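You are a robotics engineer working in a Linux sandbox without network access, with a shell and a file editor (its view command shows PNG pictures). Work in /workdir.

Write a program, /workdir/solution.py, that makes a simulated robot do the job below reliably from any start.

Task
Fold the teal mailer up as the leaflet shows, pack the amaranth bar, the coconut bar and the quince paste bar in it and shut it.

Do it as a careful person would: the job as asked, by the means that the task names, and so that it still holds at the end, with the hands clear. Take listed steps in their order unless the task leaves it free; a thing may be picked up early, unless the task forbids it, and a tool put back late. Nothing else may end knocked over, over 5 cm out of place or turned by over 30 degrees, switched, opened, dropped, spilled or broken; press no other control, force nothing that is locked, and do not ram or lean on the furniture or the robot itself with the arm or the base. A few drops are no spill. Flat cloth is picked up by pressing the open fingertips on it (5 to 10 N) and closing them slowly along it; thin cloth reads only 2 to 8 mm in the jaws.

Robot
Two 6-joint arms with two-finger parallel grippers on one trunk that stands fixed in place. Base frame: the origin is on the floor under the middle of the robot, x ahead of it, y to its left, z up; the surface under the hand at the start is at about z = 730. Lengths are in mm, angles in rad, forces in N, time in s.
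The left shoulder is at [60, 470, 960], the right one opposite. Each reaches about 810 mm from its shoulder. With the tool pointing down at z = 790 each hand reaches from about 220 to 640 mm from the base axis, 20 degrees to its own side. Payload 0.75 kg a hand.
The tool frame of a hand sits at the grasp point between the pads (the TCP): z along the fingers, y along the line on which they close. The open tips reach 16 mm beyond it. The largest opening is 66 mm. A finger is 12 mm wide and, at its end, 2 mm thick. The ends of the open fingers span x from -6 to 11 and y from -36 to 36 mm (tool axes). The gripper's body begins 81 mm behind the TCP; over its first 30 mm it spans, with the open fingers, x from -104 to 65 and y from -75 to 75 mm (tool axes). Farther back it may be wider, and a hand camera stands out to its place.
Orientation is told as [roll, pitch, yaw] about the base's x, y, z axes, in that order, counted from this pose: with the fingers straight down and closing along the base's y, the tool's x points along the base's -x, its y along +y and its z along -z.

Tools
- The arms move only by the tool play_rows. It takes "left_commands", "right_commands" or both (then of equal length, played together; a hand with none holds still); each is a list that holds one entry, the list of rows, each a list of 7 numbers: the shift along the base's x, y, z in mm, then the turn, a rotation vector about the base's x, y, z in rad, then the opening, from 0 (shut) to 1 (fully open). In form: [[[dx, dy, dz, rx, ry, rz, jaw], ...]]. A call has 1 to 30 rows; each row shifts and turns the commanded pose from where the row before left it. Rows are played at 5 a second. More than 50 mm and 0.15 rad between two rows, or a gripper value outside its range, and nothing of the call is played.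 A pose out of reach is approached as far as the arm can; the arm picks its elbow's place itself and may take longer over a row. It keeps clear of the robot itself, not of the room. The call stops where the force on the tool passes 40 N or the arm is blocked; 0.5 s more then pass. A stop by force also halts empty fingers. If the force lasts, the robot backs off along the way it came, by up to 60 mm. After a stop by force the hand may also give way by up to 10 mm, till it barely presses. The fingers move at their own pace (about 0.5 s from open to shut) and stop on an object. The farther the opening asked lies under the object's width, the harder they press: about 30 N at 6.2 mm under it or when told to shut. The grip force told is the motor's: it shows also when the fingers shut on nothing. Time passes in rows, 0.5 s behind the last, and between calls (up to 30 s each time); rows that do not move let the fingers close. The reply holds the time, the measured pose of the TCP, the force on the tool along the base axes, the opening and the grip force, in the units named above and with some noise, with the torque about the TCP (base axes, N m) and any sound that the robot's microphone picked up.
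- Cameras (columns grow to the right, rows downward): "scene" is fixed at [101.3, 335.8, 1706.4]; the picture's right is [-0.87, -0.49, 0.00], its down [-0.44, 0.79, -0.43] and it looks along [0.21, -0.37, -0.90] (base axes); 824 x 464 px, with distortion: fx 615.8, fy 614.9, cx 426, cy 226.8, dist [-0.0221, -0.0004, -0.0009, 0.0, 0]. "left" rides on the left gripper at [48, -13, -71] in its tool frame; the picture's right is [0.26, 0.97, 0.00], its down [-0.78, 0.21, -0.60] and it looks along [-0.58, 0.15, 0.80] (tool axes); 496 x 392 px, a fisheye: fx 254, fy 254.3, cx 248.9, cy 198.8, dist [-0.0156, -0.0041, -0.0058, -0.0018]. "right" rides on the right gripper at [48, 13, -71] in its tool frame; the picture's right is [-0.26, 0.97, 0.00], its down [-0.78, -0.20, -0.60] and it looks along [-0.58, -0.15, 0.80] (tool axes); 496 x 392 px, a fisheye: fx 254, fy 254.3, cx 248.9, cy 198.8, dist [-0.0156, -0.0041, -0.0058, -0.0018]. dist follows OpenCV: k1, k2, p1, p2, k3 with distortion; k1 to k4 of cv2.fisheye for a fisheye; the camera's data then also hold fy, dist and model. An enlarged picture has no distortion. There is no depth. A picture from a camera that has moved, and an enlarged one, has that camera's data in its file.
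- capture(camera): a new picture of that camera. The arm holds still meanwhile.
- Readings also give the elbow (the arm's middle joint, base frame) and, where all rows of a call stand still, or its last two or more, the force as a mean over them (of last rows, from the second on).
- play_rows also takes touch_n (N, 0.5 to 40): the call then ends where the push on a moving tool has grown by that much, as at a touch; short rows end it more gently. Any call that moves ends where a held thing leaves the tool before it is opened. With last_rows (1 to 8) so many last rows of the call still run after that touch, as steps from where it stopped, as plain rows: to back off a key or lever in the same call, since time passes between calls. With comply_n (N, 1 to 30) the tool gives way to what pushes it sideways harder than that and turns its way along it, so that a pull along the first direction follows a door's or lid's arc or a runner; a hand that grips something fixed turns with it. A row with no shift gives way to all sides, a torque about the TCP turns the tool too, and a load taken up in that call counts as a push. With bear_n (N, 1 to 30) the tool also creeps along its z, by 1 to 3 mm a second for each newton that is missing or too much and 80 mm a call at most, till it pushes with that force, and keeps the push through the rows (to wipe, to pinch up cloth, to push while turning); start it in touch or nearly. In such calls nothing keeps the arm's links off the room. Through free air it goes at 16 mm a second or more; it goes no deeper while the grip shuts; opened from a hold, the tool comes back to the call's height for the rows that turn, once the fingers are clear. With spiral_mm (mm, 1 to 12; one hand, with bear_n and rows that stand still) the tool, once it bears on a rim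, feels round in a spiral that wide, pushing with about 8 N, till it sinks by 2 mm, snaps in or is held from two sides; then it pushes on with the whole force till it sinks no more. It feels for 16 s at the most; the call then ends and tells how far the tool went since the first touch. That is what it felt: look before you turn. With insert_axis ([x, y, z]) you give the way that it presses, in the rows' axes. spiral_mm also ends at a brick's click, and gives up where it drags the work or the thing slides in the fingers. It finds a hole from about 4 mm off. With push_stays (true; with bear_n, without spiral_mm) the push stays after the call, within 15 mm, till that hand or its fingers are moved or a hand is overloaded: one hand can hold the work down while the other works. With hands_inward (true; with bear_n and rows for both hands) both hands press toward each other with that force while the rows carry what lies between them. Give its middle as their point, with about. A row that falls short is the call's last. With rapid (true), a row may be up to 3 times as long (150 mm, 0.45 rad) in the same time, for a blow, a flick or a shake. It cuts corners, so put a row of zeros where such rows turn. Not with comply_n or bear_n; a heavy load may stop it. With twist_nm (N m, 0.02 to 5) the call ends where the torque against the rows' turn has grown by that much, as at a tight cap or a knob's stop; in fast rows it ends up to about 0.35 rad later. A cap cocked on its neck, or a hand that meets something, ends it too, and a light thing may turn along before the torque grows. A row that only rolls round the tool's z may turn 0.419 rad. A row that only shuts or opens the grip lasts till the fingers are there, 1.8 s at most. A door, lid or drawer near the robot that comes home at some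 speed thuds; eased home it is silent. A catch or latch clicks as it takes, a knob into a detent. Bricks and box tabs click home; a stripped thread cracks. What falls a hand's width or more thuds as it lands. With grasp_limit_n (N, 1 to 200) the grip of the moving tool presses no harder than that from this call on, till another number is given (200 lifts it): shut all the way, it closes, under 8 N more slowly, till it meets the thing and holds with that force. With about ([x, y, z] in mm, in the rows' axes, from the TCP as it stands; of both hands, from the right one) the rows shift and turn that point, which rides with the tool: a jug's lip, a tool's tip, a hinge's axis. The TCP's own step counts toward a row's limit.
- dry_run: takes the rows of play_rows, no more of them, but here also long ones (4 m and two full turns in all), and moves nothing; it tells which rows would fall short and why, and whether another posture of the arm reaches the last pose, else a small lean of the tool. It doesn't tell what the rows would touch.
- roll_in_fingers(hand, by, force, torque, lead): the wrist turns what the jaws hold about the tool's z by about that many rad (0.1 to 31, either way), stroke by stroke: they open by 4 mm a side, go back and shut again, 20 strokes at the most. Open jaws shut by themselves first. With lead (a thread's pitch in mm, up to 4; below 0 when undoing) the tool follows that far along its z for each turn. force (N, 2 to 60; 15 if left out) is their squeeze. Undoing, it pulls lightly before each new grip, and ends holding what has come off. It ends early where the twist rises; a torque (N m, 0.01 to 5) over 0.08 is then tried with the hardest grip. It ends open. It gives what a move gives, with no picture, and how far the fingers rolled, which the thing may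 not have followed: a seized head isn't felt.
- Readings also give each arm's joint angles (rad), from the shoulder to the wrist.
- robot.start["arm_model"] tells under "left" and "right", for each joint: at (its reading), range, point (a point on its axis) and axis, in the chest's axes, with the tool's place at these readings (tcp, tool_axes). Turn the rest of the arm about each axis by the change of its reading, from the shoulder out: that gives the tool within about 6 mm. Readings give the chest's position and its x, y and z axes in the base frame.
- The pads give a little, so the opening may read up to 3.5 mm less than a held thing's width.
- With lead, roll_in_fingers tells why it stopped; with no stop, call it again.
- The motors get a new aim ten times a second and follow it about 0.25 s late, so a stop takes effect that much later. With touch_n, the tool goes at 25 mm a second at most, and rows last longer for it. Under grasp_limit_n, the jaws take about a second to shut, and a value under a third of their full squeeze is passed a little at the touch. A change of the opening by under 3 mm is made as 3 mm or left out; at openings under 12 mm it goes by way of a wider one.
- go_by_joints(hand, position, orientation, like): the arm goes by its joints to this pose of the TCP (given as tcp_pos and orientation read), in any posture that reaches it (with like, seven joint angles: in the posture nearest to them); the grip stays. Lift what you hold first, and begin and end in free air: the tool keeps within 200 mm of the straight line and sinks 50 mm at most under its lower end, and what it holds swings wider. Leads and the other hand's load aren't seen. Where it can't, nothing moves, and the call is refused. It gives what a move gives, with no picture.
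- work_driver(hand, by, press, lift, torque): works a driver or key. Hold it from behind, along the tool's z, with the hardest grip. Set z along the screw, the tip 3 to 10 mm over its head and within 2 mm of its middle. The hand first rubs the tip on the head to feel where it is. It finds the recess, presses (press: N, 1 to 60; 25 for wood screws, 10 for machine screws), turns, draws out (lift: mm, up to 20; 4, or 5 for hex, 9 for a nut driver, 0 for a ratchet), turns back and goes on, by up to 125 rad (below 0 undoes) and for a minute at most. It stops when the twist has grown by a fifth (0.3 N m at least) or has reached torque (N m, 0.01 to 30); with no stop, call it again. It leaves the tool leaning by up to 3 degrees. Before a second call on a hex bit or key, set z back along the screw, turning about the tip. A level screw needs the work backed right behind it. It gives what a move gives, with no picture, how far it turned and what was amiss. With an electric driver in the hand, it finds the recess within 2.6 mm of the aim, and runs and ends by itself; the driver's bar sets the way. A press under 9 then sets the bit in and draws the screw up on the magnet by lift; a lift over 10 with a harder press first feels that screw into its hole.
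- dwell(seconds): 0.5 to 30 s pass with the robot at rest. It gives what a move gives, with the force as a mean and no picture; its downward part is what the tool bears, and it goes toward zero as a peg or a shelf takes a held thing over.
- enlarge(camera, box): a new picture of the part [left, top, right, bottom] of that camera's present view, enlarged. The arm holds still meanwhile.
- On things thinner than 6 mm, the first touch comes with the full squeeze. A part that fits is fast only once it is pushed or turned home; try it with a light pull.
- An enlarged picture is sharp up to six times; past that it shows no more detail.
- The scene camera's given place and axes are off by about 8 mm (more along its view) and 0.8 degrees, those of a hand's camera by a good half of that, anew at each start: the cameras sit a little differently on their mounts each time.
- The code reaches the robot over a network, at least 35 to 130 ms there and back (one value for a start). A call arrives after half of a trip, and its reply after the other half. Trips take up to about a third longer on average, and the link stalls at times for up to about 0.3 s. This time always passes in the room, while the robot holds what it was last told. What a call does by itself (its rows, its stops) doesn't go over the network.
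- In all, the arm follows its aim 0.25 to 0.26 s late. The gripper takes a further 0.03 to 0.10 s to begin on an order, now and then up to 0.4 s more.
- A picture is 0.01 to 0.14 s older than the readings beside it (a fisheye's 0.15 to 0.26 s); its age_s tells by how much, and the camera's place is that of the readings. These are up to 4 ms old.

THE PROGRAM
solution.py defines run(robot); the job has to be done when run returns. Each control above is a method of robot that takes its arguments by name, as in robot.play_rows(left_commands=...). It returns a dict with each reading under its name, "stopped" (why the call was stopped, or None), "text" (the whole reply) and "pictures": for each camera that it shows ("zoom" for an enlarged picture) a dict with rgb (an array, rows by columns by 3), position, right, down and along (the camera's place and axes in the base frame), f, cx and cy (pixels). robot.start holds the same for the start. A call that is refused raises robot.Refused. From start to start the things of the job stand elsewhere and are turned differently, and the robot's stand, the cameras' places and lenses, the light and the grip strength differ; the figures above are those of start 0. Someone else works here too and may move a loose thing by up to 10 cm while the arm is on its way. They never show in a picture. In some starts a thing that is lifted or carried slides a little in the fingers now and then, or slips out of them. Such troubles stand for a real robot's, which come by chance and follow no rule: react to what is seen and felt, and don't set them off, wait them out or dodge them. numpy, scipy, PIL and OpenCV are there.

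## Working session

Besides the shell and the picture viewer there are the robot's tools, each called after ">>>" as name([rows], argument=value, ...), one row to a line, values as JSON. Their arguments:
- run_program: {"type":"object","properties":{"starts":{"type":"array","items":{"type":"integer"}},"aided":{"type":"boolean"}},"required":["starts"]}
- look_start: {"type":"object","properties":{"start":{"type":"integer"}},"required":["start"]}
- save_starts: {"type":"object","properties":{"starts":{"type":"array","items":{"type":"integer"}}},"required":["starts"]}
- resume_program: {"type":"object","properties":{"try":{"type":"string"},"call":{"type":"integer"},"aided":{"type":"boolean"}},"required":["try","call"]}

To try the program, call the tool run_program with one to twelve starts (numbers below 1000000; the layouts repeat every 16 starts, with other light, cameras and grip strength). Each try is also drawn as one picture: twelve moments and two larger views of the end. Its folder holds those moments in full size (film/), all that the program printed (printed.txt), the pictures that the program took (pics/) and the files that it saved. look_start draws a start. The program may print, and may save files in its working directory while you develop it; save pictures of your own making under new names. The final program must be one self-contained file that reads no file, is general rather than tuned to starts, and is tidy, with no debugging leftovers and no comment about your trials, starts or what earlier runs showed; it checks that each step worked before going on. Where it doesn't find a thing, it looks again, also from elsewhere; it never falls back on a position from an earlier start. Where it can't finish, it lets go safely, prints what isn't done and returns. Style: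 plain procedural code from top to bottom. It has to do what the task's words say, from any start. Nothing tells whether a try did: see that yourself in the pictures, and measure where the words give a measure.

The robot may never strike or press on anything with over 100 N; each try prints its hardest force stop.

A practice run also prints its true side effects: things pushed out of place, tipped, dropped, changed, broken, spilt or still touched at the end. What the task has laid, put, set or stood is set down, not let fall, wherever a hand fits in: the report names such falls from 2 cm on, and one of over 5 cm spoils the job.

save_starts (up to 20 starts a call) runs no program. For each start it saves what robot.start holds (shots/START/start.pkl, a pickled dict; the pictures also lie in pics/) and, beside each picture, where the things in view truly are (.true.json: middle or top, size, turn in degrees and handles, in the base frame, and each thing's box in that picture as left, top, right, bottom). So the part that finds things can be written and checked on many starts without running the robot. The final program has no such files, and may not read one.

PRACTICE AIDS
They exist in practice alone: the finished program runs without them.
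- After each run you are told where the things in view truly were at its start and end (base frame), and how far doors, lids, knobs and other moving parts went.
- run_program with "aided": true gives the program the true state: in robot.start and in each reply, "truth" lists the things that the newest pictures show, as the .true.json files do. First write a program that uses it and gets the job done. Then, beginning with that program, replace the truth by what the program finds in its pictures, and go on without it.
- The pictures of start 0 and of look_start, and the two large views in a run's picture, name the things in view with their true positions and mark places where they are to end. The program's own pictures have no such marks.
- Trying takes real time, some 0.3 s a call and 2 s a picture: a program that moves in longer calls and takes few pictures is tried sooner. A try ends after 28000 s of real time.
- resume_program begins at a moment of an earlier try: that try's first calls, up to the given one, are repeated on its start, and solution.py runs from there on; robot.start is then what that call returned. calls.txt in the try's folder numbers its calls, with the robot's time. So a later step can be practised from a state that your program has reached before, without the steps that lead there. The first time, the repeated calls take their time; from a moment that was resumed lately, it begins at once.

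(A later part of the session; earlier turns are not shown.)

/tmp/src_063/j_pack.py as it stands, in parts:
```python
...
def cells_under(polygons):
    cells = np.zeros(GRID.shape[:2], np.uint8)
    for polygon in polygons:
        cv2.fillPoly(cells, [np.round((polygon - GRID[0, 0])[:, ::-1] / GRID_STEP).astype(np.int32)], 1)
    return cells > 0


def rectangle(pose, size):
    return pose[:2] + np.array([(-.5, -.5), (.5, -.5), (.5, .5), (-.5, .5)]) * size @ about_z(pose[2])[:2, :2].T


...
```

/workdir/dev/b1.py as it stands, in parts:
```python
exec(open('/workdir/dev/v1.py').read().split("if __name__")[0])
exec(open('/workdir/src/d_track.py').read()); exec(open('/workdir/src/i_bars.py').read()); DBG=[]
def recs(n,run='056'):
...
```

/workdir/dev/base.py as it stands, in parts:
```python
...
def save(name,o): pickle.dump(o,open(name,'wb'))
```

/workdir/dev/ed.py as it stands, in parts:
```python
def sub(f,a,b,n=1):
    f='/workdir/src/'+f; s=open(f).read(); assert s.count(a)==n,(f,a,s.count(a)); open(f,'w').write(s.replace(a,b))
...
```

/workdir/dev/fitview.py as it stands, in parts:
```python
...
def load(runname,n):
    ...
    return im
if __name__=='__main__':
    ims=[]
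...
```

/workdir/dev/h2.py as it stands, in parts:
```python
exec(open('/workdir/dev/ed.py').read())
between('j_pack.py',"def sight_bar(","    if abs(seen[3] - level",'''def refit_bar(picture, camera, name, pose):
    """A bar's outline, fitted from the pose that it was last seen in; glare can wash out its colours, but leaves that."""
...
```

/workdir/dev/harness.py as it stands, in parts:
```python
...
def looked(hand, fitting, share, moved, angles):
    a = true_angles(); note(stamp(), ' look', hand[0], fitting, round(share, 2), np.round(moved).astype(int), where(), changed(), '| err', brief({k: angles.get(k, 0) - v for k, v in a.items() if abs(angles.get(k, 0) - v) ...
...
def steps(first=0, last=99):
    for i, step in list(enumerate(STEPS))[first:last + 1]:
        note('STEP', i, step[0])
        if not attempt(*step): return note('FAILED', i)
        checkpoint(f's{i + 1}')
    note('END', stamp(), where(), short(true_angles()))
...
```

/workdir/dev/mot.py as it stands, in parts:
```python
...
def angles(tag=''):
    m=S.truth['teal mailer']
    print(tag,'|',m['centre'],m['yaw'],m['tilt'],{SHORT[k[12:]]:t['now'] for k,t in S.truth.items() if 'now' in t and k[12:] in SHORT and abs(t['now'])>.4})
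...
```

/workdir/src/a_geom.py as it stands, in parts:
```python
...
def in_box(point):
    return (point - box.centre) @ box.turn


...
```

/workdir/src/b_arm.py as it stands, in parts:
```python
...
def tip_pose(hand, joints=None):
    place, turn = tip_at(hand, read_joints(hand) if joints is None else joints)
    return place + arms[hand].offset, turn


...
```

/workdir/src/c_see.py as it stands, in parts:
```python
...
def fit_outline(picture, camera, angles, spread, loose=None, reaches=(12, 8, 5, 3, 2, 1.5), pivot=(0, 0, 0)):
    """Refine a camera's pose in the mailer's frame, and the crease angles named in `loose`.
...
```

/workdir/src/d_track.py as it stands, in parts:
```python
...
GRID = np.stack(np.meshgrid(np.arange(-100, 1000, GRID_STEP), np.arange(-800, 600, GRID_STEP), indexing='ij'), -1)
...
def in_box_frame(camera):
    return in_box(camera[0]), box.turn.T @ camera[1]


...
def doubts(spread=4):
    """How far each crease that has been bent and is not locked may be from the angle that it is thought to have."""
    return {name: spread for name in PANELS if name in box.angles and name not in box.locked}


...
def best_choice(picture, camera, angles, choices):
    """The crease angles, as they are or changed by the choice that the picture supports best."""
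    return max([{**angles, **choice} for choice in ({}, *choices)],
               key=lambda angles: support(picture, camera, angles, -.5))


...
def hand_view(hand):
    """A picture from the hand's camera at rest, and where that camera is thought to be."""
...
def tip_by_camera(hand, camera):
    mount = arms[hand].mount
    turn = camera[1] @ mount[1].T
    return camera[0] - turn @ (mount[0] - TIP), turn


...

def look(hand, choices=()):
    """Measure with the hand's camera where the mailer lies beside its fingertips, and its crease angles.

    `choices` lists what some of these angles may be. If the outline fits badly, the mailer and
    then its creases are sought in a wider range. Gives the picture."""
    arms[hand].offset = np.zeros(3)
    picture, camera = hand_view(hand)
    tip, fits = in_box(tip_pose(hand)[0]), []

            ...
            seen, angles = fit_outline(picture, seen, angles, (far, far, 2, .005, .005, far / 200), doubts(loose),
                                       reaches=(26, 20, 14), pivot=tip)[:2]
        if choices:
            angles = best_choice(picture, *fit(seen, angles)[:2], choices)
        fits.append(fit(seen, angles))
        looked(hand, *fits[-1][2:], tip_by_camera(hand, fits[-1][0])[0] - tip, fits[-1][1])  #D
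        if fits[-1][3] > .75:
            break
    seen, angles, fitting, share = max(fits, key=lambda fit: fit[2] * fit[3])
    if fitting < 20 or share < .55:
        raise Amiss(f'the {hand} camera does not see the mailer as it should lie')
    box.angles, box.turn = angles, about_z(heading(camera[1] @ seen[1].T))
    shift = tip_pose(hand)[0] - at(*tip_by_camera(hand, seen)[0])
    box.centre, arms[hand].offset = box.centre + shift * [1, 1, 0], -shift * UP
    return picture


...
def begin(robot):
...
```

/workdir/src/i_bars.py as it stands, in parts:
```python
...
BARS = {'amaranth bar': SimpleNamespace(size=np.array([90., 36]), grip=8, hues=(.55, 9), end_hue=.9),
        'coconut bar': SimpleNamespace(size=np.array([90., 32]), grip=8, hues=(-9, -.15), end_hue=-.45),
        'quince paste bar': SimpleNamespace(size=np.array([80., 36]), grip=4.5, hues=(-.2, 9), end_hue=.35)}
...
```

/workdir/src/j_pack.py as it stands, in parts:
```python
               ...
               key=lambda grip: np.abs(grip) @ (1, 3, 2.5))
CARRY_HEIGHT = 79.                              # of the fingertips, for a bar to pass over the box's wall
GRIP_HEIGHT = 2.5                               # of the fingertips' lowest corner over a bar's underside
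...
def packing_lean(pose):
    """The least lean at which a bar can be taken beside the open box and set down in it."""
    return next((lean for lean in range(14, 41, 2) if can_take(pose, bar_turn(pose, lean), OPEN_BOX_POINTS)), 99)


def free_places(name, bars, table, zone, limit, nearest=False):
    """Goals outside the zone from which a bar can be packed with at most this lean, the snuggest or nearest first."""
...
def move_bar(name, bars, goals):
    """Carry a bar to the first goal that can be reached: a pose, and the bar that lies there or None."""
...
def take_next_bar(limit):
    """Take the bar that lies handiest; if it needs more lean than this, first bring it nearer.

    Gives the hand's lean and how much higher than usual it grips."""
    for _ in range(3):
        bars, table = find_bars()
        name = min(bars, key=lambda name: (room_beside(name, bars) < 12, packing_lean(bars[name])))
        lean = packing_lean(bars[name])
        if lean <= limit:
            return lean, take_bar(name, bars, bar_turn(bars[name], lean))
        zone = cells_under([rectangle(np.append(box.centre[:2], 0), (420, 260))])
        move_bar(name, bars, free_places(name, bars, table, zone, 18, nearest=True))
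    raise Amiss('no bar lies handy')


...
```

View /tmp/a.png

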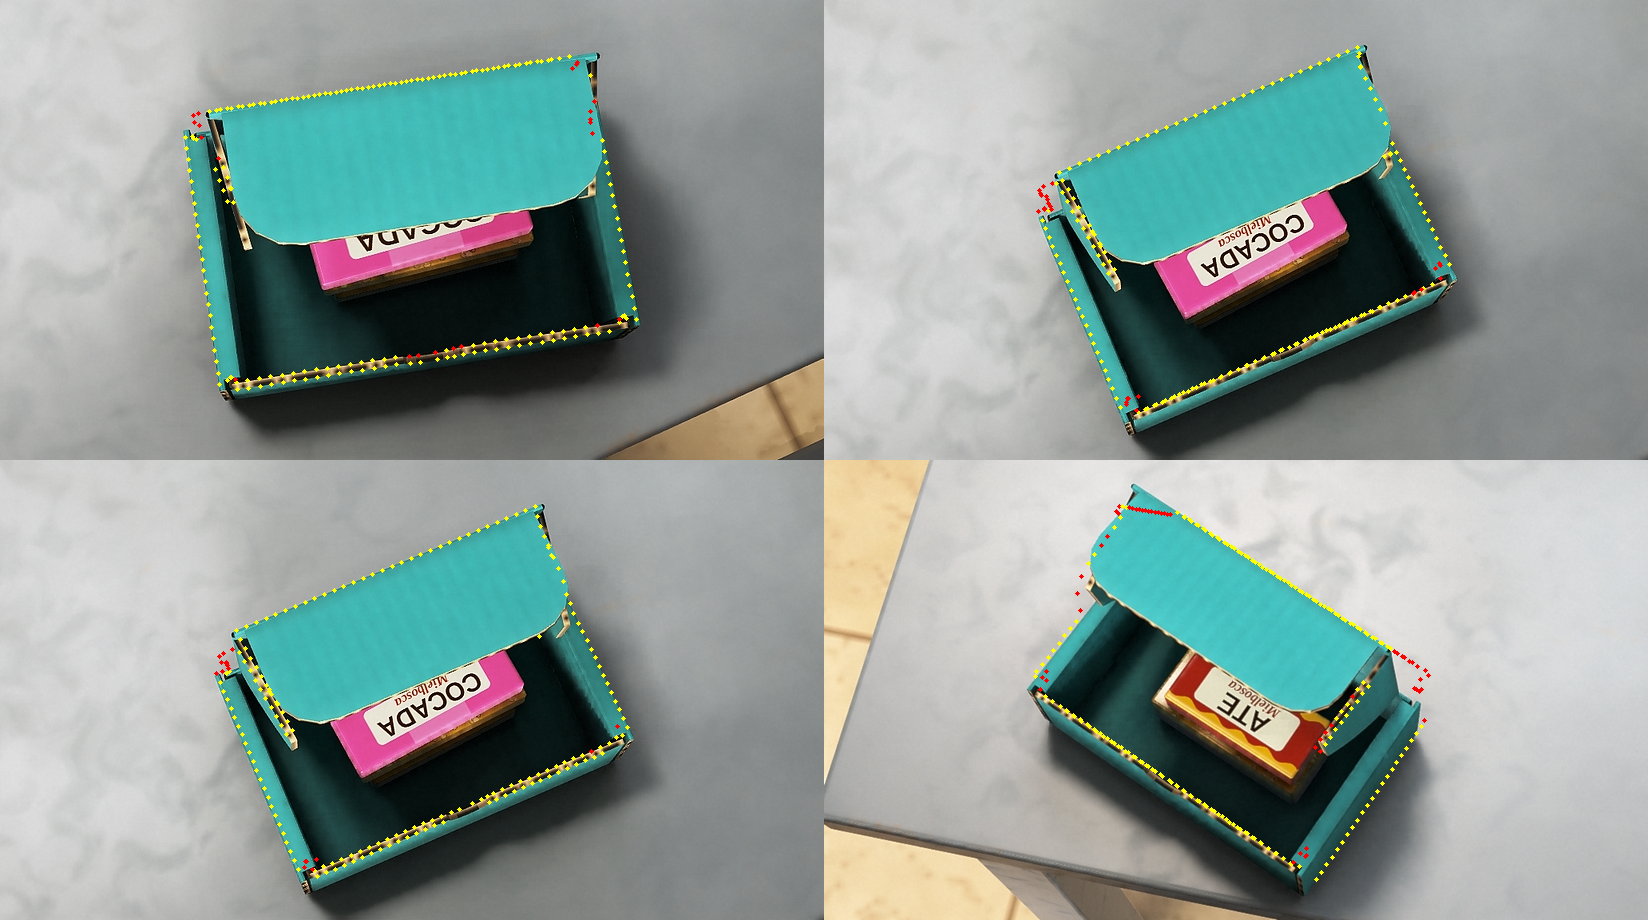

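```bash
cd /workdir; ls runs/084_start211/pics runs/084_start211/film | tr '\n' ' '; python3 - <<'EOF'
import glob,pickle,numpy as np
from PIL import Image
P=sorted(glob.glob('/workdir/runs/084_start211/pics/*left.png'))
im=Image.open(P[-1]).convert('RGB').crop((100,0,400,220)).resize((1200,880),Image.LANCZOS); im.save('/tmp/a.png')
for d in sorted(glob.glob('/workdir/runs/082_*')):
    R=pickle.load(open(d+'/rec.pkl','rb'))
    out=[]
    for cond in (lambda r:len(r['box']['locked'])in(5,6), lambda r:len(r['box']['locked'])>6):
        S=[r for r in R if cond(r)]
        for k in ('front wall','back wall'):
            v=[r['truth']['teal mailer '+k]['now'] for r in S if 'teal mailer '+k in r['fresh']]
            out.append(f'{k[0]} {min(v):.0f}/{np.median(v):.1f}/{max(v):.0f}')
    print(d[-8:],out)
EOF
```

```text
runs/084_start211/film: 00_0s.png 01_39s.png 02_78s.png 03_115s.png 04_166s.png 05_258s.png 06_345s.png 07_501s.png 08_690s.png 09_857s.png 10_1007s.png 11_1093s.png  runs/084_start211/pics: 555_left.json 555_left.png 556_right.json 556_right.png 557_scene.json 557_scene.png start163 ['f 88/88.9/90', 'b 83/88.5/89', 'f 88/89.2/90', 'b 89/89.3/91']
start174 ['f 88/88.5/89', 'b 83/88.5/89', 'f 88/89.1/89', 'b 89/89.3/91']
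start177 ['f 88/88.7/89', 'b 83/88.5/89', 'f 88/89.1/89', 'b 86/89.3/91']
start180 ['f 88/88.6/89', 'b 83/88.5/89', 'f 88/89.1/89', 'b 89/89.3/91']
start181 ['f 88/88.9/90', 'b 83/88.5/89', 'f 88/89.1/90', 'b 86/89.3/91']
start182 ['f 87/88.8/89', 'b 83/88.5/89', 'f 88/89.2/89', 'b 89/89.3/91']
start185 ['f 88/88.6/89', 'b 83/88.5/89', 'f 88/89.1/89', 'b 89/89.3/91']
start187 ['f 88/88.4/90', 'b 83/88.5/89', 'f 88/89.2/90', 'b 86/89.3/91']
start188 ['f 88/89.1/90', 'b 83/88.5/89', 'f 88/89.1/90', 'b 89/89.3/91']
start189 ['f 87/88.8/90', 'b 83/88.5/89', 'f 88/89.2/90', 'b 89/89.3/91']
start191 ['f 88/88.4/90', 'b 83/88.5/89', 'f 88/89.2/90', 'b 86/89.3/91']
_start43 ['f 88/88.5/89', 'b 82/88.5/89', 'f 88/89.2/89', 'b 86/89.3/91']
```

View /tmp/a.png

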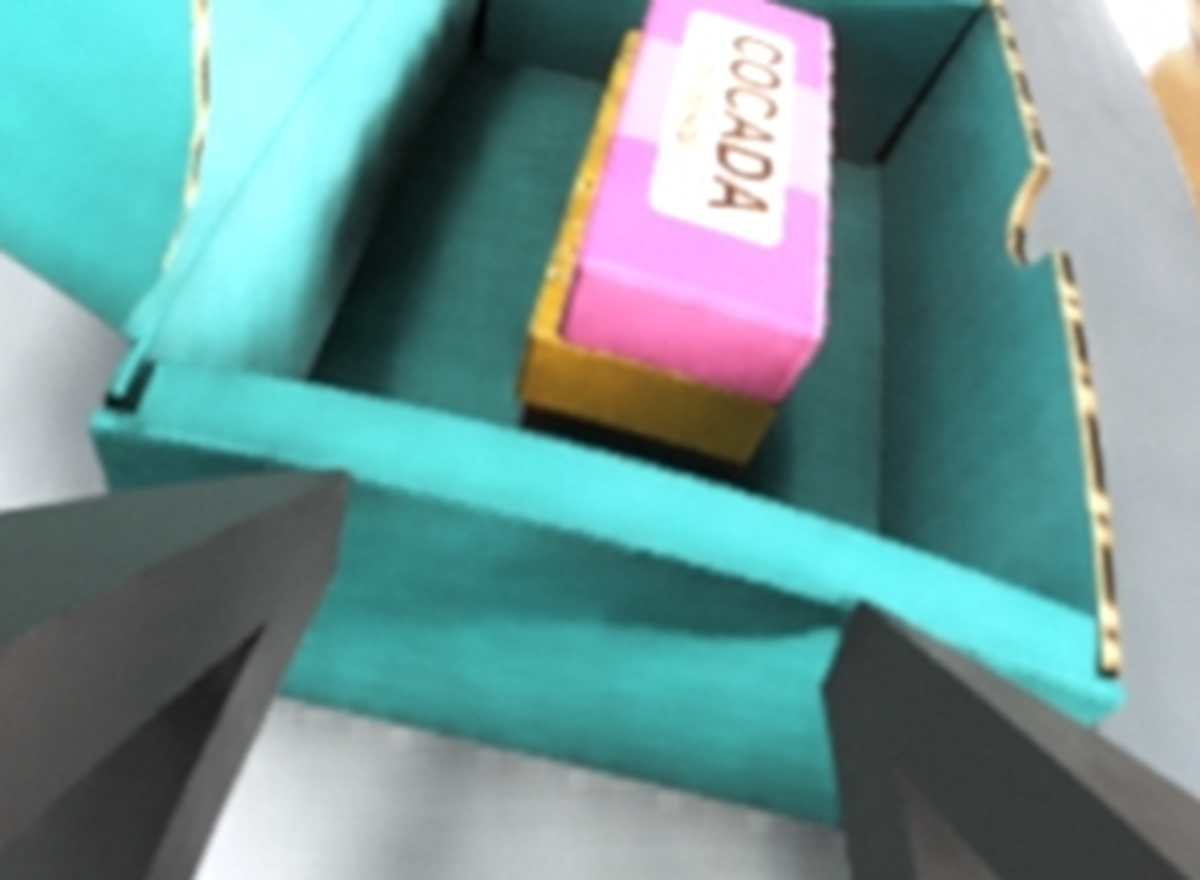

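```bash
cd /workdir; python3 - <<'EOF'
import glob,pickle,re,numpy as np
from PIL import Image, ImageDraw
ims=[]
for d in sorted(glob.glob('/workdir/runs/082_*'))+['/workdir/runs/081_start161','/workdir/runs/081_start174','/workdir/runs/081_start43']:
    R=pickle.load(open(d+'/rec.pkl','rb')); P=sorted(glob.glob(d+'/pics/*.png'),key=lambda f:int(f.split('/')[-1].split('_')[0])); P=P[len(P)-len(R):]
    M={r['n']:p for r,p in zip(R,P)}
    t=open(d+'/log.txt').read(); l=[l for l in t[t.index('STEP 22'):].split('\n') if 'holding' in l][0]
    n=int(l[1:].split()[0]); im=Image.open(M[n]).convert('RGB').crop((120,50,400,190)).resize((532,266),Image.LANCZOS)
    ImageDraw.Draw(im).text((3,3),d[-12:]+' '+re.findall(r'tip \[.*?\]',l)[0],fill=(255,0,0),font_size=16); ims.append(im)
W=Image.new('RGB',(532*3,266*5))
for k,i in enumerate(ims): W.paste(i,(k%3*532,k//3*266))
W.save('/tmp/a.png')
EOF
```

```text
(no output)
```

View /tmp/a.png

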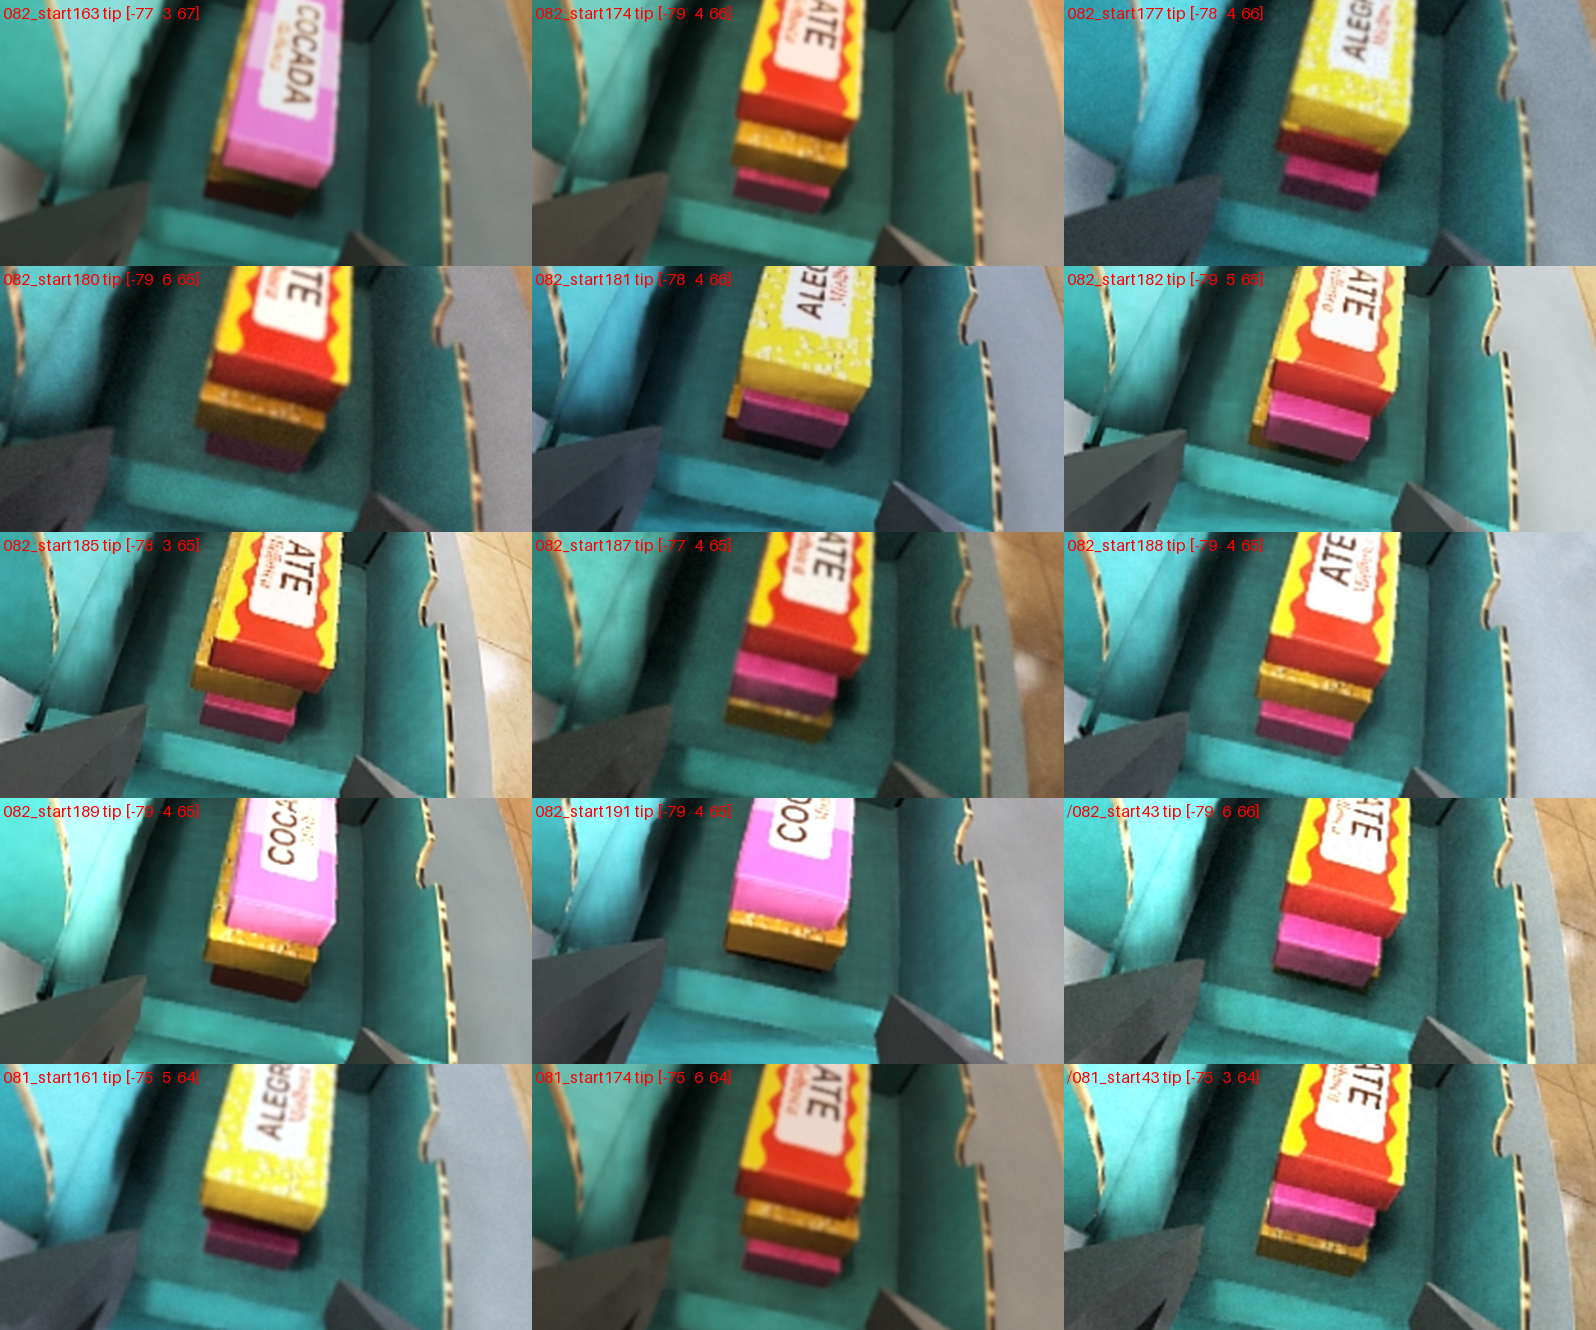

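```bash
cd /workdir; python3 - <<'EOF'
exec(open('/workdir/dev/ed.py').read())
s=open('src/d_track.py').read()
a=s.index('def look(hand'); b=s.index("    seen, angles, fitting, share = max(fits")
s=s[:a]+'''def outline_fits(picture, seen, tip, choices):
    """Fits of the outline in a hand's picture, the likeliest first: as things are thought to lie; with the mailer,
    then its creases, sought in a wider range; and from close by, since print on the card can pass for its edge."""
    def fit(seen, angles, **how):
        def once(angles):
            return fit_outline(picture, seen, angles, (4, 4, 2, .012, .012, .025), doubts(), pivot=tip, **how)

        return once(best_choice(picture, *once(angles)[:2], choices) if choices else angles)

    yield fit(seen, box.angles)
    for far, loose in ((15, .1), (6, 12)):
        yield fit(*fit_outline(picture, seen, box.angles, (far, far, 2, .005, .005, far / 200), doubts(loose),
                               reaches=(26, 20, 14), pivot=tip)[:2])
    for shift in (0, 5, -5):
        yield fit((seen[0] + (0, shift, 0), seen[1]), box.angles, reaches=(4, 3, 2, 1.5))


def look(hand, choices=()):
    """Measure with the hand's camera where the mailer lies beside its fingertips, and its crease angles.

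    `choices` lists what some of these angles may be. Gives the picture."""
    arms[hand].offset = np.zeros(3)
    picture, camera = hand_view(hand)
    tip, fits = in_box(tip_pose(hand)[0]), []
    for fit in outline_fits(picture, in_box_frame(camera), tip, choices):
        fits.append(fit)
        looked(hand, *fit[2:], tip_by_camera(hand, fit[0])[0] - tip, fit[1])  #D
        if fit[3] > .75:
            break
'''+s[b:]
open('src/d_track.py','w').write(s)
sub('j_pack.py','''        move_bar(name, bars, free_places(name, bars, table, zone, 18, nearest=True))
''','''        move_bar(name, bars, (goal for goal in free_places(name, bars, table, zone, 18, nearest=True)
                              if all(packing_lean(goal[0] + miss) <= limit for miss in SETTING_MISSES)))
''')
sub('j_pack.py','''CARRY_HEIGHT = 79. ''','''SETTING_MISSES = list(product((-10, 10), (-10, 10), (-.1, .1)))         # of a bar's x, y and yaw
CARRY_HEIGHT = 79. ''')
EOF
cat > dev/g6.py <<'EOF'
MAXAMISS = 6
def body(robot):
    global SHOTS
    SHOTS = False
    begin(robot)
    steps(0, 21)
    SHOTS = True
    steps(22)
EOF
sh dev/mk.sh g6; cat > /tmp/t.py <<'EOF'
import sys,time; sys.argv=['x']
exec(open('/workdir/dev/fitview.py').read().replace("if __name__=='__main__':","if 0:"))
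for run in ('082_start43','082_start163','082_start174','082_start177','082_start188','082_start191'):
    d=pickle.load(open(f'/workdir/runs/{run}/s21.pkl','rb'))
    vars(world).update(d['world']); vars(box).update(d['box'])
    for h in arms: vars(arms[h]).update(d['arms'][h])
    zone = cells_under([rectangle(np.append(box.centre[:2], 0), (420, 260))])
    table=(GRID[...,1]<230)&(GRID[...,0]<640)
    for pose in ((500,130,0),(620,100,2.),(330,120,1.5)):
        bars={'coconut bar':np.array(pose,float)}; t=time.time()
        g0=next(free_places('coconut bar',bars,table,zone,18,nearest=True))[0]
        g=[next((goal for goal in free_places('coconut bar',bars,table,zone,18,nearest=True) if all(packing_lean(goal[0]+m)<=lim for m in SETTING_MISSES)),(None,))[0] for lim in (22,40)]
        print(run[-3:],pose,packing_lean(bars['coconut bar']),np.round(g0,1),*[None if x is None else np.round(x,1) for x in g],round(time.time()-t,1))
EOF
python3 /tmp/t.py
```

```text
t43 (500, 130, 0) 14 [500. 132.   0.] [500.  136.    2.9] [500.  136.    2.9] 1.5
t43 (620, 100, 2.0) 34 [600.  128.    2.1] [596.  136.    2.1] [600.  128.    2.1] 1.4
t43 (330, 120, 1.5) 14 [332. 124.   0.] [332. 124.   0.] [332. 124.   0.] 1.4
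163 (500, 130, 0) 14 [500. 132.   0.] [500.  140.    2.9] [500.  140.    2.9] 1.5
163 (620, 100, 2.0) 34 [580. 128.   0.] [580. 128.   0.] [580. 128.   0.] 1.4
163 (330, 120, 1.5) 14 [332. 128.   0.] [332. 128.   0.] [332. 128.   0.] 1.4
174 (500, 130, 0) 14 [500. 132.   0.] [500.  136.    2.9] [500.  136.    2.9] 1.3
174 (620, 100, 2.0) 34 [600.  128.    2.1] [596.  136.    2.1] [600.  128.    2.1] 1.2
174 (330, 120, 1.5) 14 [332. 124.   0.] [332. 124.   0.] [332. 124.   0.] 1.2
177 (500, 130, 0) 14 [500. 132.   0.] [500.  140.    2.9] [500.  140.    2.9] 1.4
177 (620, 100, 2.0) 32 [580. 128.   0.] [580. 128.   0.] [580. 128.   0.] 1.4
177 (330, 120, 1.5) 14 [332. 128.   0.] [332. 128.   0.] [332. 128.   0.] 1.4
188 (500, 130, 0) 14 [500. 132.   0.] [500.  136.    2.9] [500.  136.    2.9] 1.4
188 (620, 100, 2.0) 34 [580. 124.   0.] [580. 124.   0.] [580. 124.   0.] 1.4
188 (330, 120, 1.5) 14 [332. 124.   0.] [332. 124.   0.] [332. 124.   0.] 1.3
191 (500, 130, 0) 14 [500. 132.   0.] [500.  140.    2.9] [500.  140.    2.9] 1.5
191 (620, 100, 2.0) 32 [580. 128.   0.] [580. 128.   0.] [580. 128.   0.] 1.4
191 (330, 120, 1.5) 14 [332. 128.   0.] [332. 128.   0.] [332. 128.   0.] 1.5
```

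```bash
cd /workdir; ls runs | tail -20; wc -l src/*; cat src/h_lid.py
```

```text
082_start185
082_start187
082_start188
082_start189
082_start191
082_start43
083_start200
083_start201
083_start202
083_start203
083_start204
083_start205
083_start206
083_start207
083_start208
083_start209
083_start210
083_start211
084_start211
085_start211
   168 src/a_geom.py
   263 src/b_arm.py
   248 src/c_see.py
   275 src/d_track.py
   105 src/e_drag.py
   204 src/f_fold.py
   279 src/g_sides.py
   137 src/h_lid.py
   128 src/i_bars.py
   321 src/j_pack.py
    74 src/k_main.py
  2202 total


# ---------------------------------------------------------------- the lid

def fold_wing(hand):
    """Push a wing round with the shut fingers, which turn along with it."""
    hold_front(OTHER[hand], LID_PLACE)
    name = hand + ' wing'

    def pose(angle, give=0, gap=0):
        toward = np.interp(angle, [20, 130], [30, -16])
        turn = tool(hand, 64, toward, 88 + toward)
        return touching(name, own(hand, 110, 148), {name: angle, 'lid': box.angles['lid'] + give}, turn, gap), turn

    for _ in range(3):
        tip, turn = pose(0, 0, 10)
        travel(hand, at(*own(hand, 220, 40, 150)), turn, 0)
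        travel(hand, tip - 40 * turn[:, 2], turn)
        measure(hand, 'lid', -18, 18, 3)
        place_tip(hand, *pose(0, 0, 10), tries=1)
        stops = ((0, 0), (20, 8), (45, 10), (70, 7), (90, 3), (115, -2), (140, -6), (158, -8))
        play({hand: [row for stop in stops for row in rows_to(hand, *pose(*stop), step=9)]})
        shot(hand, 'bent')  #D
        wait(15)
        move(hand, *[pose(angle, -4, 3)[0] for angle in (135, 110, 85)], step=12)
        draw_back(hand, 70)
        box.angles[name] = 95
        if measure(hand, name, 0, 100, 5) > 85:
            return stand_by(hand)
    raise Amiss(f'the {name} does not stay folded')


def open_lid():
    """Bend the lid back by a wing's edge, so that a hand fits into the box."""
    hold_front(RIGHT, LID_PLACE)
    turn = tool(LEFT, 64, 0, 88)

    def against(lid, gap=0):
        return on_panel('left wing', own(LEFT, 131 + gap, 168), {'lid': lid}) + 20 * turn[:, 2]

    travel(LEFT, against(box.angles['lid'], 12) - 90 * turn[:, 2], turn, 0)
    first = measure(LEFT, 'lid', -50, 20, 3)
    place_tip(LEFT, against(first, 12), tries=1)
    move(LEFT, *map(against, np.linspace(first, -88, 9)), step=9)
    shot(LEFT, 'bent')  #D
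    wait(5)
    move(LEFT, *[against(lid, 5) for lid in np.linspace(-88, -30, 4)], step=12)
    draw_back(LEFT, 90)
    box.angles['lid'] = -45
    if measure(LEFT, 'lid', -70, 20, 3) > -36:
        raise Amiss('the lid does not stay open')
    stand_by(LEFT)
    hold_front(RIGHT, PACK_PLACE)
    let_go_front()
    stand_aside(RIGHT)


def tip_lid():
    """Push the wide open lid forward till it stays leaning over the box."""
    turn, first = tool(RIGHT, 64, 15, -75), box.angles['lid'] - 10

    def against(lid, gap=0):
        return touching('lid', (40, 185, 0), {'lid': lid}, turn, gap)

    travel(RIGHT, against(first, 8) - 110 * turn[:, 2], turn, 0)
    look(RIGHT)
    place_tip(RIGHT, against(first, 8), tries=1)
    move(RIGHT, *map(against, np.linspace(first, 74, 9)), step=10)
    shot(RIGHT, 'tipped')  #D
    move(RIGHT, *[against(lid, 4) for lid in (52, 30)], step=12)
    draw_back(RIGHT, 80)
    box.angles['lid'] = 29
    if measure(RIGHT, 'lid', -10, 45, 3) < 14:
        raise Amiss('the lid does not stay forward')


def astride_lid(lid, tuck, wider=0):
    """The pose with one finger's end on the lid and the other's on the tuck flap."""
    angles = {'lid': lid, 'tuck': tuck}
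    back, front = (on_panel(name, (10, y, -HALF_CARD), angles) for name, y in (('lid', 176), ('tuck', 235)))
    span = (back - front) @ box.turn
    width, slope = np.linalg.norm(span) + wider, np.degrees(np.arctan2(span[2], span[1]))
    turn = tool(RIGHT, np.interp(lid, [30, 70], [28, 6]), 0, 0, (slope, -90))
    return back + turn[:, 1] * width / 2, turn, min(width / OPENING, 1)


def on_lid(lid):
    """The pose with one finger's end on the lid and the other well outside the front wall."""
    turn = tool(RIGHT, 6, 0, 0, (9, -90))
    return on_panel('lid', (10, 176, -HALF_CARD), {'lid': lid}) + turn[:, 1] * 29, turn, 58 / OPENING


def closing_poses():
    """From just over the lid as it stands: bend the tuck flap in, lead it behind the front wall, press the lid down."""
    lid, tuck = box.angles['lid'], box.angles['tuck']
    if lid > 64:
        return [on_lid(angle) for angle in (lid - 6, 82, 90)]
    stops = [*np.linspace((lid, tuck), (46, 119), 4)[1:], (55, 119), (63, 119), (70, 116)]
    return [astride_lid(lid, tuck, 8), *[astride_lid(*stop) for stop in stops], *map(on_lid, (75, 83, 90))]


def shut_lid():
    """Lead the lid down between the open fingers and keep it down till its crease has eased."""
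    if not lies_at(PACK_PLACE, 16, 6):
        hold_front(RIGHT, PACK_PLACE)
        let_go_front()
    press_wall(LEFT, 55, 14)
    shot(LEFT, 'holding', ['left top'])  #D
    if box.angles['lid'] < 14:
        tip_lid()
    tip, turn, jaw = closing_poses()[0]
    travel(RIGHT, at(130, 10, 200), turn, jaw)
    travel(RIGHT, tip - 15 * turn[:, 2] + 38 * UP, turn)
    measure(RIGHT, 'lid', 0, 90, 3)
    (first, *poses), ahead = closing_poses(), np.zeros(3)
    place_tip(RIGHT, *first, tries=1)
    box.angles.update(lid=42, tuck=76)          # as they spring back, should the lid not go down
    for tip, turn, jaw in poses:
        move(RIGHT, tip + ahead, turn=turn, jaw=jaw, step=5)
        lag = tip - tip_pose(RIGHT)[0]
        shot(RIGHT, f'lid, lag {np.round(lag @ box.turn)}', ['lid', 'tuck'])  #D
        if lag[2] < -7:
            raise Amiss('something is in the way of the lid')
        ahead = np.clip(ahead + .6 * lag, -5, 5)
    move(RIGHT, push=-8 * UP)
    shot(RIGHT, 'down')  #D
    shot(LEFT, 'holding', ['left top'])  #D
    leave_wall(LEFT)
    shot(LEFT, 'left', ['left top'])  #D
    wait(30)
    move(RIGHT, push=np.zeros(3))
    lift(RIGHT, 28, 6)
    draw_back(RIGHT, 70)
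    look(RIGHT, [{'lid': lid, 'tuck': 90 if lid > 64 else 76} for lid in range(30, 94, 3)])
    if box.angles['lid'] < 84:
        raise Amiss('the lid does not stay shut')
    stand_aside()
```

```bash
cd /workdir; cat src/g_sides.py
```

```text
# ---------------------------------------------------------------- holding the mailer by its front wall

def stand_by(hand):
    travel(hand, at(*own(hand, 200, -35, 160)), tool(hand, 30, 0, 135))


def let_go_front():
    if world.holder:
        hand, world.holder = world.holder, None
        move(hand, push=np.zeros(3))
        set_jaw(hand, .4)
        draw_back(hand, 110)
        stand_by(hand)


def grip_front(hand):
    """Take the front wall between the fingers, near this hand's end of it."""
    turn, spot = tool(hand, 37, 0, 180, (2, -90)), own(hand, 31, -97.5)
    travel(hand, at(*own(hand, 120, -70, 150)), turn, .5)
    travel(hand, on_panel('front', spot) - 50 * turn[:, 2], turn)
    look(hand)
    place_tip(hand, on_panel('front', spot), tries=1)
    world.holder = hand
    set_jaw(hand, 0, grasp_limit_n=30)
    if not 1 < world.reply[hand + '_width'] < 5:
        raise Amiss('the fingers have missed the front wall')
    box.centre = box.centre + (on_panel('front', spot) - on_panel('front', spot, {'front': 87})) * [1, 1, 0]
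    box.angles['front'] = 87


def hold_front(hand, place):
    """Hold the mailer down by its front wall, and first slide it to this place unless it lies there."""
    if world.holder != hand:
        if SIDE[hand] * off_place(place)[1] < -.2:              # this hand's end has swung toward the robot
            hold_front(OTHER[hand], place)
        let_go_front()
        grip_front(hand)
    if not lies_at(place, 12, 4):
        shift, angle = off_place(place)
        grip, turn = tip_pose(hand, arms[hand].joints)[0] - box.centre, about_z(angle)
        move(hand, push=np.zeros(3))
        move(hand, box.centre + shift + turn @ grip, turn=turn @ arms[hand].turn, step=8)
        box.centre, box.turn = box.centre + shift, turn @ box.turn
    if not arms[hand].push.any():
        move(hand, push=-12 * UP)


# ---------------------------------------------------------------- the ears

def fold_ear(hand, end):
    """Push an ear round with the shut fingers, far enough for it to stay square."""
    name, top = f'{hand} {end} ear', 155
    hold_front(OTHER[hand], EAR_PLACE)
    turn = tool(hand, 45, -27, -54) if end == 'back' else tool(hand, 43, -10, -50)

    def place(angle, gap=0):
        height = 51.5 + np.interp(angle, [30, 110], [12, 34])
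        return touching(name, own(hand, 118, height if end == 'back' else -height), {name: angle}, turn, gap)

    travel(hand, place(0, 8) - 70 * turn[:, 2], turn, 0)
    look(hand)
    place_tip(hand, place(0, 8), tries=1)
    move(hand, *map(place, np.linspace(0, top, 8)), step=9)
    shot(hand, 'bent')  #D
    wait(15)
    move(hand, *[place(angle, 3) for angle in (130, 105, 80)], step=12)
    draw_back(hand, 70)
    box.angles[name] = 90
    if end == 'back':
        measure(hand, 'back', 60, 95, 3)
    if measure(hand, name, 0, 90, 6) < 65:
        raise Amiss(f'the {name} does not stay folded')


def straighten_back(hand):
    """Bring the back wall upright again by a push on the lid."""
    hold_front(OTHER[hand], EAR_PLACE)
    turn = tool(hand, 48, 0, 0, (4, 90))

    def against(angle, gap=0):
        return touching('lid', own(hand, 38, 195), {'back': angle}, turn, gap)

    travel(hand, at(*own(hand, 170, 70, 190)), turn, 0)
    travel(hand, against(60, 6) - 45 * turn[:, 2], turn)
    place_tip(hand, against(60, 6), tries=1)
    move(hand, *map(against, (70, 80, 91)), step=9)
    move(hand, against(78, 3), step=12)
    draw_back(hand, 60)
    box.angles['back'] = 85
    measure(hand, 'back', 60, 100, 3)
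    travel(hand, at(*own(hand, 190, 30, 190)), turn)


# ---------------------------------------------------------------- the side walls

# The stages of drawing an inner wall home: the grip, the pull outward and downward, and how long it lasts.
PINCHES = [(14, 0, 22, 1), (14, 8, 27, 1), (20, 10, 27, 1), (20, 10, 27, 20)]


def rolled(hand, outer, roll):
    return {hand + ' outer': outer, hand + ' top': .35 * roll, hand + ' inner': .65 * roll}


def latched(hand):
    return {hand + ' outer': 90, hand + ' top': 81, hand + ' inner': 98}


def raise_side(hand):
    """Prise the side's free edge off the table, get behind it and crease the side wall."""
    hold_front(OTHER[hand], SIDE_PLACES[hand])
    inner, edge = hand + ' inner', own(hand, 205.6, -27, -HALF_CARD)
    for force in (11, 13, 15, 15, None):
        travel(hand, at(*own(hand, 205, -27, 70)), tool(hand, 10, 0, 90), .6)
        measure(hand, inner, 0, 40)
        if in_box(on_panel(inner, edge))[2] > 7:
            break
        if not force:
            raise Amiss(f'the {hand} side does not lift off the table')
        prise(hand, [hand + ' top', inner], inner, edge, 56, force)
        box.angles[inner] = 12
    arms[hand].turn = tool(hand, 19, 0, 85, (3, -90))
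    move(hand, beside(hand, inner, edge, 15, 14) + 25 * UP, beside(hand, inner, edge, 15, 14), step=14)
    poses = [(0, 12), (11, 23), (22, 32), (34, 32), (45, 32), (60, 32), (75, 34), (90, 35), (90, 43)]
    swing(hand, inner, edge, [rolled(hand, *pose) for pose in poses], 15, 1.5, 12)
    shot(hand, 'up')  #D
    wait(3)
    swing(hand, inner, edge - 3 * UP, [rolled(hand, *pose) for pose in ((88, 35), (70, 33), (45, 30))], 12, 0, 16)
    lift(hand, 40)
    box.angles.update(rolled(hand, 50, 30))
    look(hand, [rolled(hand, outer, roll) for outer in range(0, 71, 5) for roll in (5, 20, 35)])
    if box.angles[hand + ' outer'] < 25:
        raise Amiss(f'the {hand} side has not come up')


def leading(hand, outer, roll, gap=0):
    """The pose in which the inner finger's end lies on the side's inner wall, folded so far."""
    turn = tool(hand, 20, 0, 90, (np.interp(outer, [50, 86], [2, 10]), -90))
    end = touching(hand + ' inner', own(hand, 161, -18), rolled(hand, outer, roll), turn, gap, (SIDE[hand],))
    return end - SIDE[hand] * turn[:, 1] * 14, turn, 28 / OPENING


def astride_wall(hand, x, z, width, lean):
    """The pose with the inner finger's end at this place and the outer finger outside the side wall."""
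    turn = tool(hand, lean, 0, 90, (10, -90))
    return at(*own(hand, x, -18, z)) - SIDE[hand] * turn[:, 1] * width / 2, turn, width / OPENING


def wall_stands(hand):
    """Look at a side from over it: whether its wall stands upright."""
    travel(hand, at(*own(hand, 115, -38, 135)), tool(hand, 20, 0, 90, (10, -90)), 28 / OPENING)
    rolls = (60, 90, 120) if hand in box.rolled_over else (20, 35)
    look(hand, [latched(hand)] + [rolled(hand, outer, roll) for outer in range(36, 61, 8) for roll in rolls])
    return box.angles[hand + ' outer'] > 80


def bear_down(hand, pose, push):
    """Move on astride the side wall, pushing with this force (outward, upward)."""
    play({hand: rows_to(hand, *astride_wall(hand, *pose), push=box.turn @ own(hand, push[0], 0, push[1]), step=4)},
         grasp_limit_n=14)
    shot(hand, 'plunge')  #D
    if tip_pose(hand)[0][2] > astride_wall(hand, *pose)[0][2] + 8:
        raise Amiss(f'the {hand} inner wall does not give')


def lead_over(hand):
    """Stand an open side up with the inner finger and lead it close round the wall's top, to bend the upper crease."""
    tip, turn, jaw = leading(hand, 35, 25, 12)
    travel(hand, tip + box.turn @ own(hand, 22, 0, 60), turn, jaw)
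    place_tip(hand, tip, tries=1)
    play({hand: [row for pose in ((50, 30), (70, 35), (86, 42))
                 for row in rows_to(hand, *leading(hand, *pose), step=9)]})
    shot(hand, 'landed')  #D
    for angle, radius, force in ((40, 15, 9), (68, 17, 8), (96, 22, 7)):
        cos, sin = np.cos(np.radians(angle)), np.sin(np.radians(angle))
        bear_down(hand, (83 - radius * sin, 59 + radius * cos, 34, 20), (-force * cos, -force * sin))
    bear_down(hand, (65, 45, 28, 14), (0, -8))


def prop_up(hand):
    """Stand a side that is already rolled over up with the outer finger."""
    turn, name = tool(hand, 23, 0, 90, (10, -90)), hand + ' outer'

    def under(outer, gap=0):
        point = on_panel(name, own(hand, np.interp(outer, [50, 90], [138, 131]), -18, -2.5), {name: outer})
        return point + box.turn @ own(hand, gap, 0) + SIDE[hand] * turn[:, 1] * 30

    first = min(box.angles[name], 50)
    travel(hand, under(first, 9) - 70 * turn[:, 2], turn, 60 / OPENING)
    place_tip(hand, under(first, 9), tries=1)
    move(hand, *map(under, np.linspace(first, 92, 5)), step=6)
    shot(hand, 'propped')  #D
    bear_down(hand, (61, 57, 27, 20), (-2, -3))
    bear_down(hand, (65, 45, 23, 14), (-2, -6))


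def roll_in(hand):
    """Roll a side's inner wall down over the ears and pinch both walls together till the tab clicks into the floor."""
    clicks = world.clicks
    if hand in box.rolled_over:
        prop_up(hand)
    else:
        lead_over(hand)
        box.rolled_over.add(hand)
    for *pose, force in ((69, 38, 21, 6, 7), (63, 30, 26, 3, 4), (56, 13, 30, 0, 2)):
        bear_down(hand, pose, (0, -force))
    play({hand: rows_to(hand, at(*own(hand, 77, -22, 16)), jaw=.2, push=np.zeros(3), step=2) + rows_to(hand) * 2},
         grasp_limit_n=30)
    shot(hand, 'snapped')  #D
    move(hand, at(*own(hand, 80, -20, 18)), step=3)
    for grip, outward, down, seconds in PINCHES:
        if world.clicks == clicks:
            set_jaw(hand, 0, grasp_limit_n=grip)
            move(hand, push=box.turn @ own(hand, outward, 0, -down))
            wait(seconds)
            shot(hand, 'pinch', [hand + ' top'])  #D
    move(hand, push=np.zeros(3))
    set_jaw(hand, .4)
    box.angles.update(latched(hand) if world.clicks > clicks else rolled(hand, 50, 110))
    anchor(hand)
    move(hand, at(*own(hand, 80, -32, 75)), at(*own(hand, 110, -40, 120)), step=14)


def roll_side(hand):
    """Roll a side in; if its wall stands but no click was heard, press it home from above."""
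    hold_front(OTHER[hand], SIDE_PLACES[hand])
    clicks = world.clicks
    for tries_left in (2, 1, 0):
        if wall_stands(hand) and world.clicks == clicks:
            press_wall(hand, 40, 18)
            shot(hand, 'pressed', [hand + ' top'])  #D
            leave_wall(hand)
            wall_stands(hand)
        if box.angles[hand + ' outer'] > 80:
            break
        if not tries_left:
            raise Amiss(f'the {hand} wall has sprung open')
        roll_in(hand)
    box.angles.update({**latched(hand), hand + ' front ear': 90, hand + ' back ear': 90, 'front': 88, 'back': 88})
    box.locked.update(name for name in box.angles if name.startswith(hand))
    stand_by(hand)


def lean_lid():
    """Push the lid back a little by the tuck flap's edge: its wing overhangs the way of the side wall."""
    hold_front(RIGHT, SIDE_PLACES[LEFT])
    turn = tool(LEFT, 25, 0, 30)

    def against(lid, gap=0):
        return on_panel('tuck', (-38, 265 + gap, 0), {'lid': lid}) + 14 * turn[:, 2]

    travel(LEFT, at(-150, -35, 160), turn, 0)
    first = measure(LEFT, 'lid', -20, 20, 2)
    if first > -1:
        place_tip(LEFT, against(first, 14), tries=1)
        move(LEFT, *map(against, np.linspace(first, -25, 4)), step=9)
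        shot(LEFT, 'bent')  #D
        move(LEFT, against(0, 10), at(-150, -35, 160), step=14)
        box.angles['lid'] = -4
        if measure(LEFT, 'lid', -20, 20, 2) > 3:
            raise Amiss('the lid does not stay back')


def press_wall(hand, lean, force):
    """Press the open fingers, leant outward, on the top of this hand's side wall: edge-on, so as not to catch in it."""
    turn = tool(hand, lean, 0, 180)
    travel(hand, at(*own(hand, 175, -20, 130)), turn, .7)
    travel(hand, at(*own(hand, 120, 4, 105)), turn)
    look(hand)
    tip = at(*own(hand, 80.5, 4, 60.5)) - toe(turn, 0)
    place_tip(hand, tip + 7 * UP)
    if touch_down(hand, tip, force) < tip[2] - 12:
        raise Amiss(f'the {hand} wall does not bear the fingers')


def leave_wall(hand):
    move(hand, push=np.zeros(3))
    move(hand, at(*own(hand, 92, 4, 80)), at(*own(hand, 150, -10, 125)), step=12)
```

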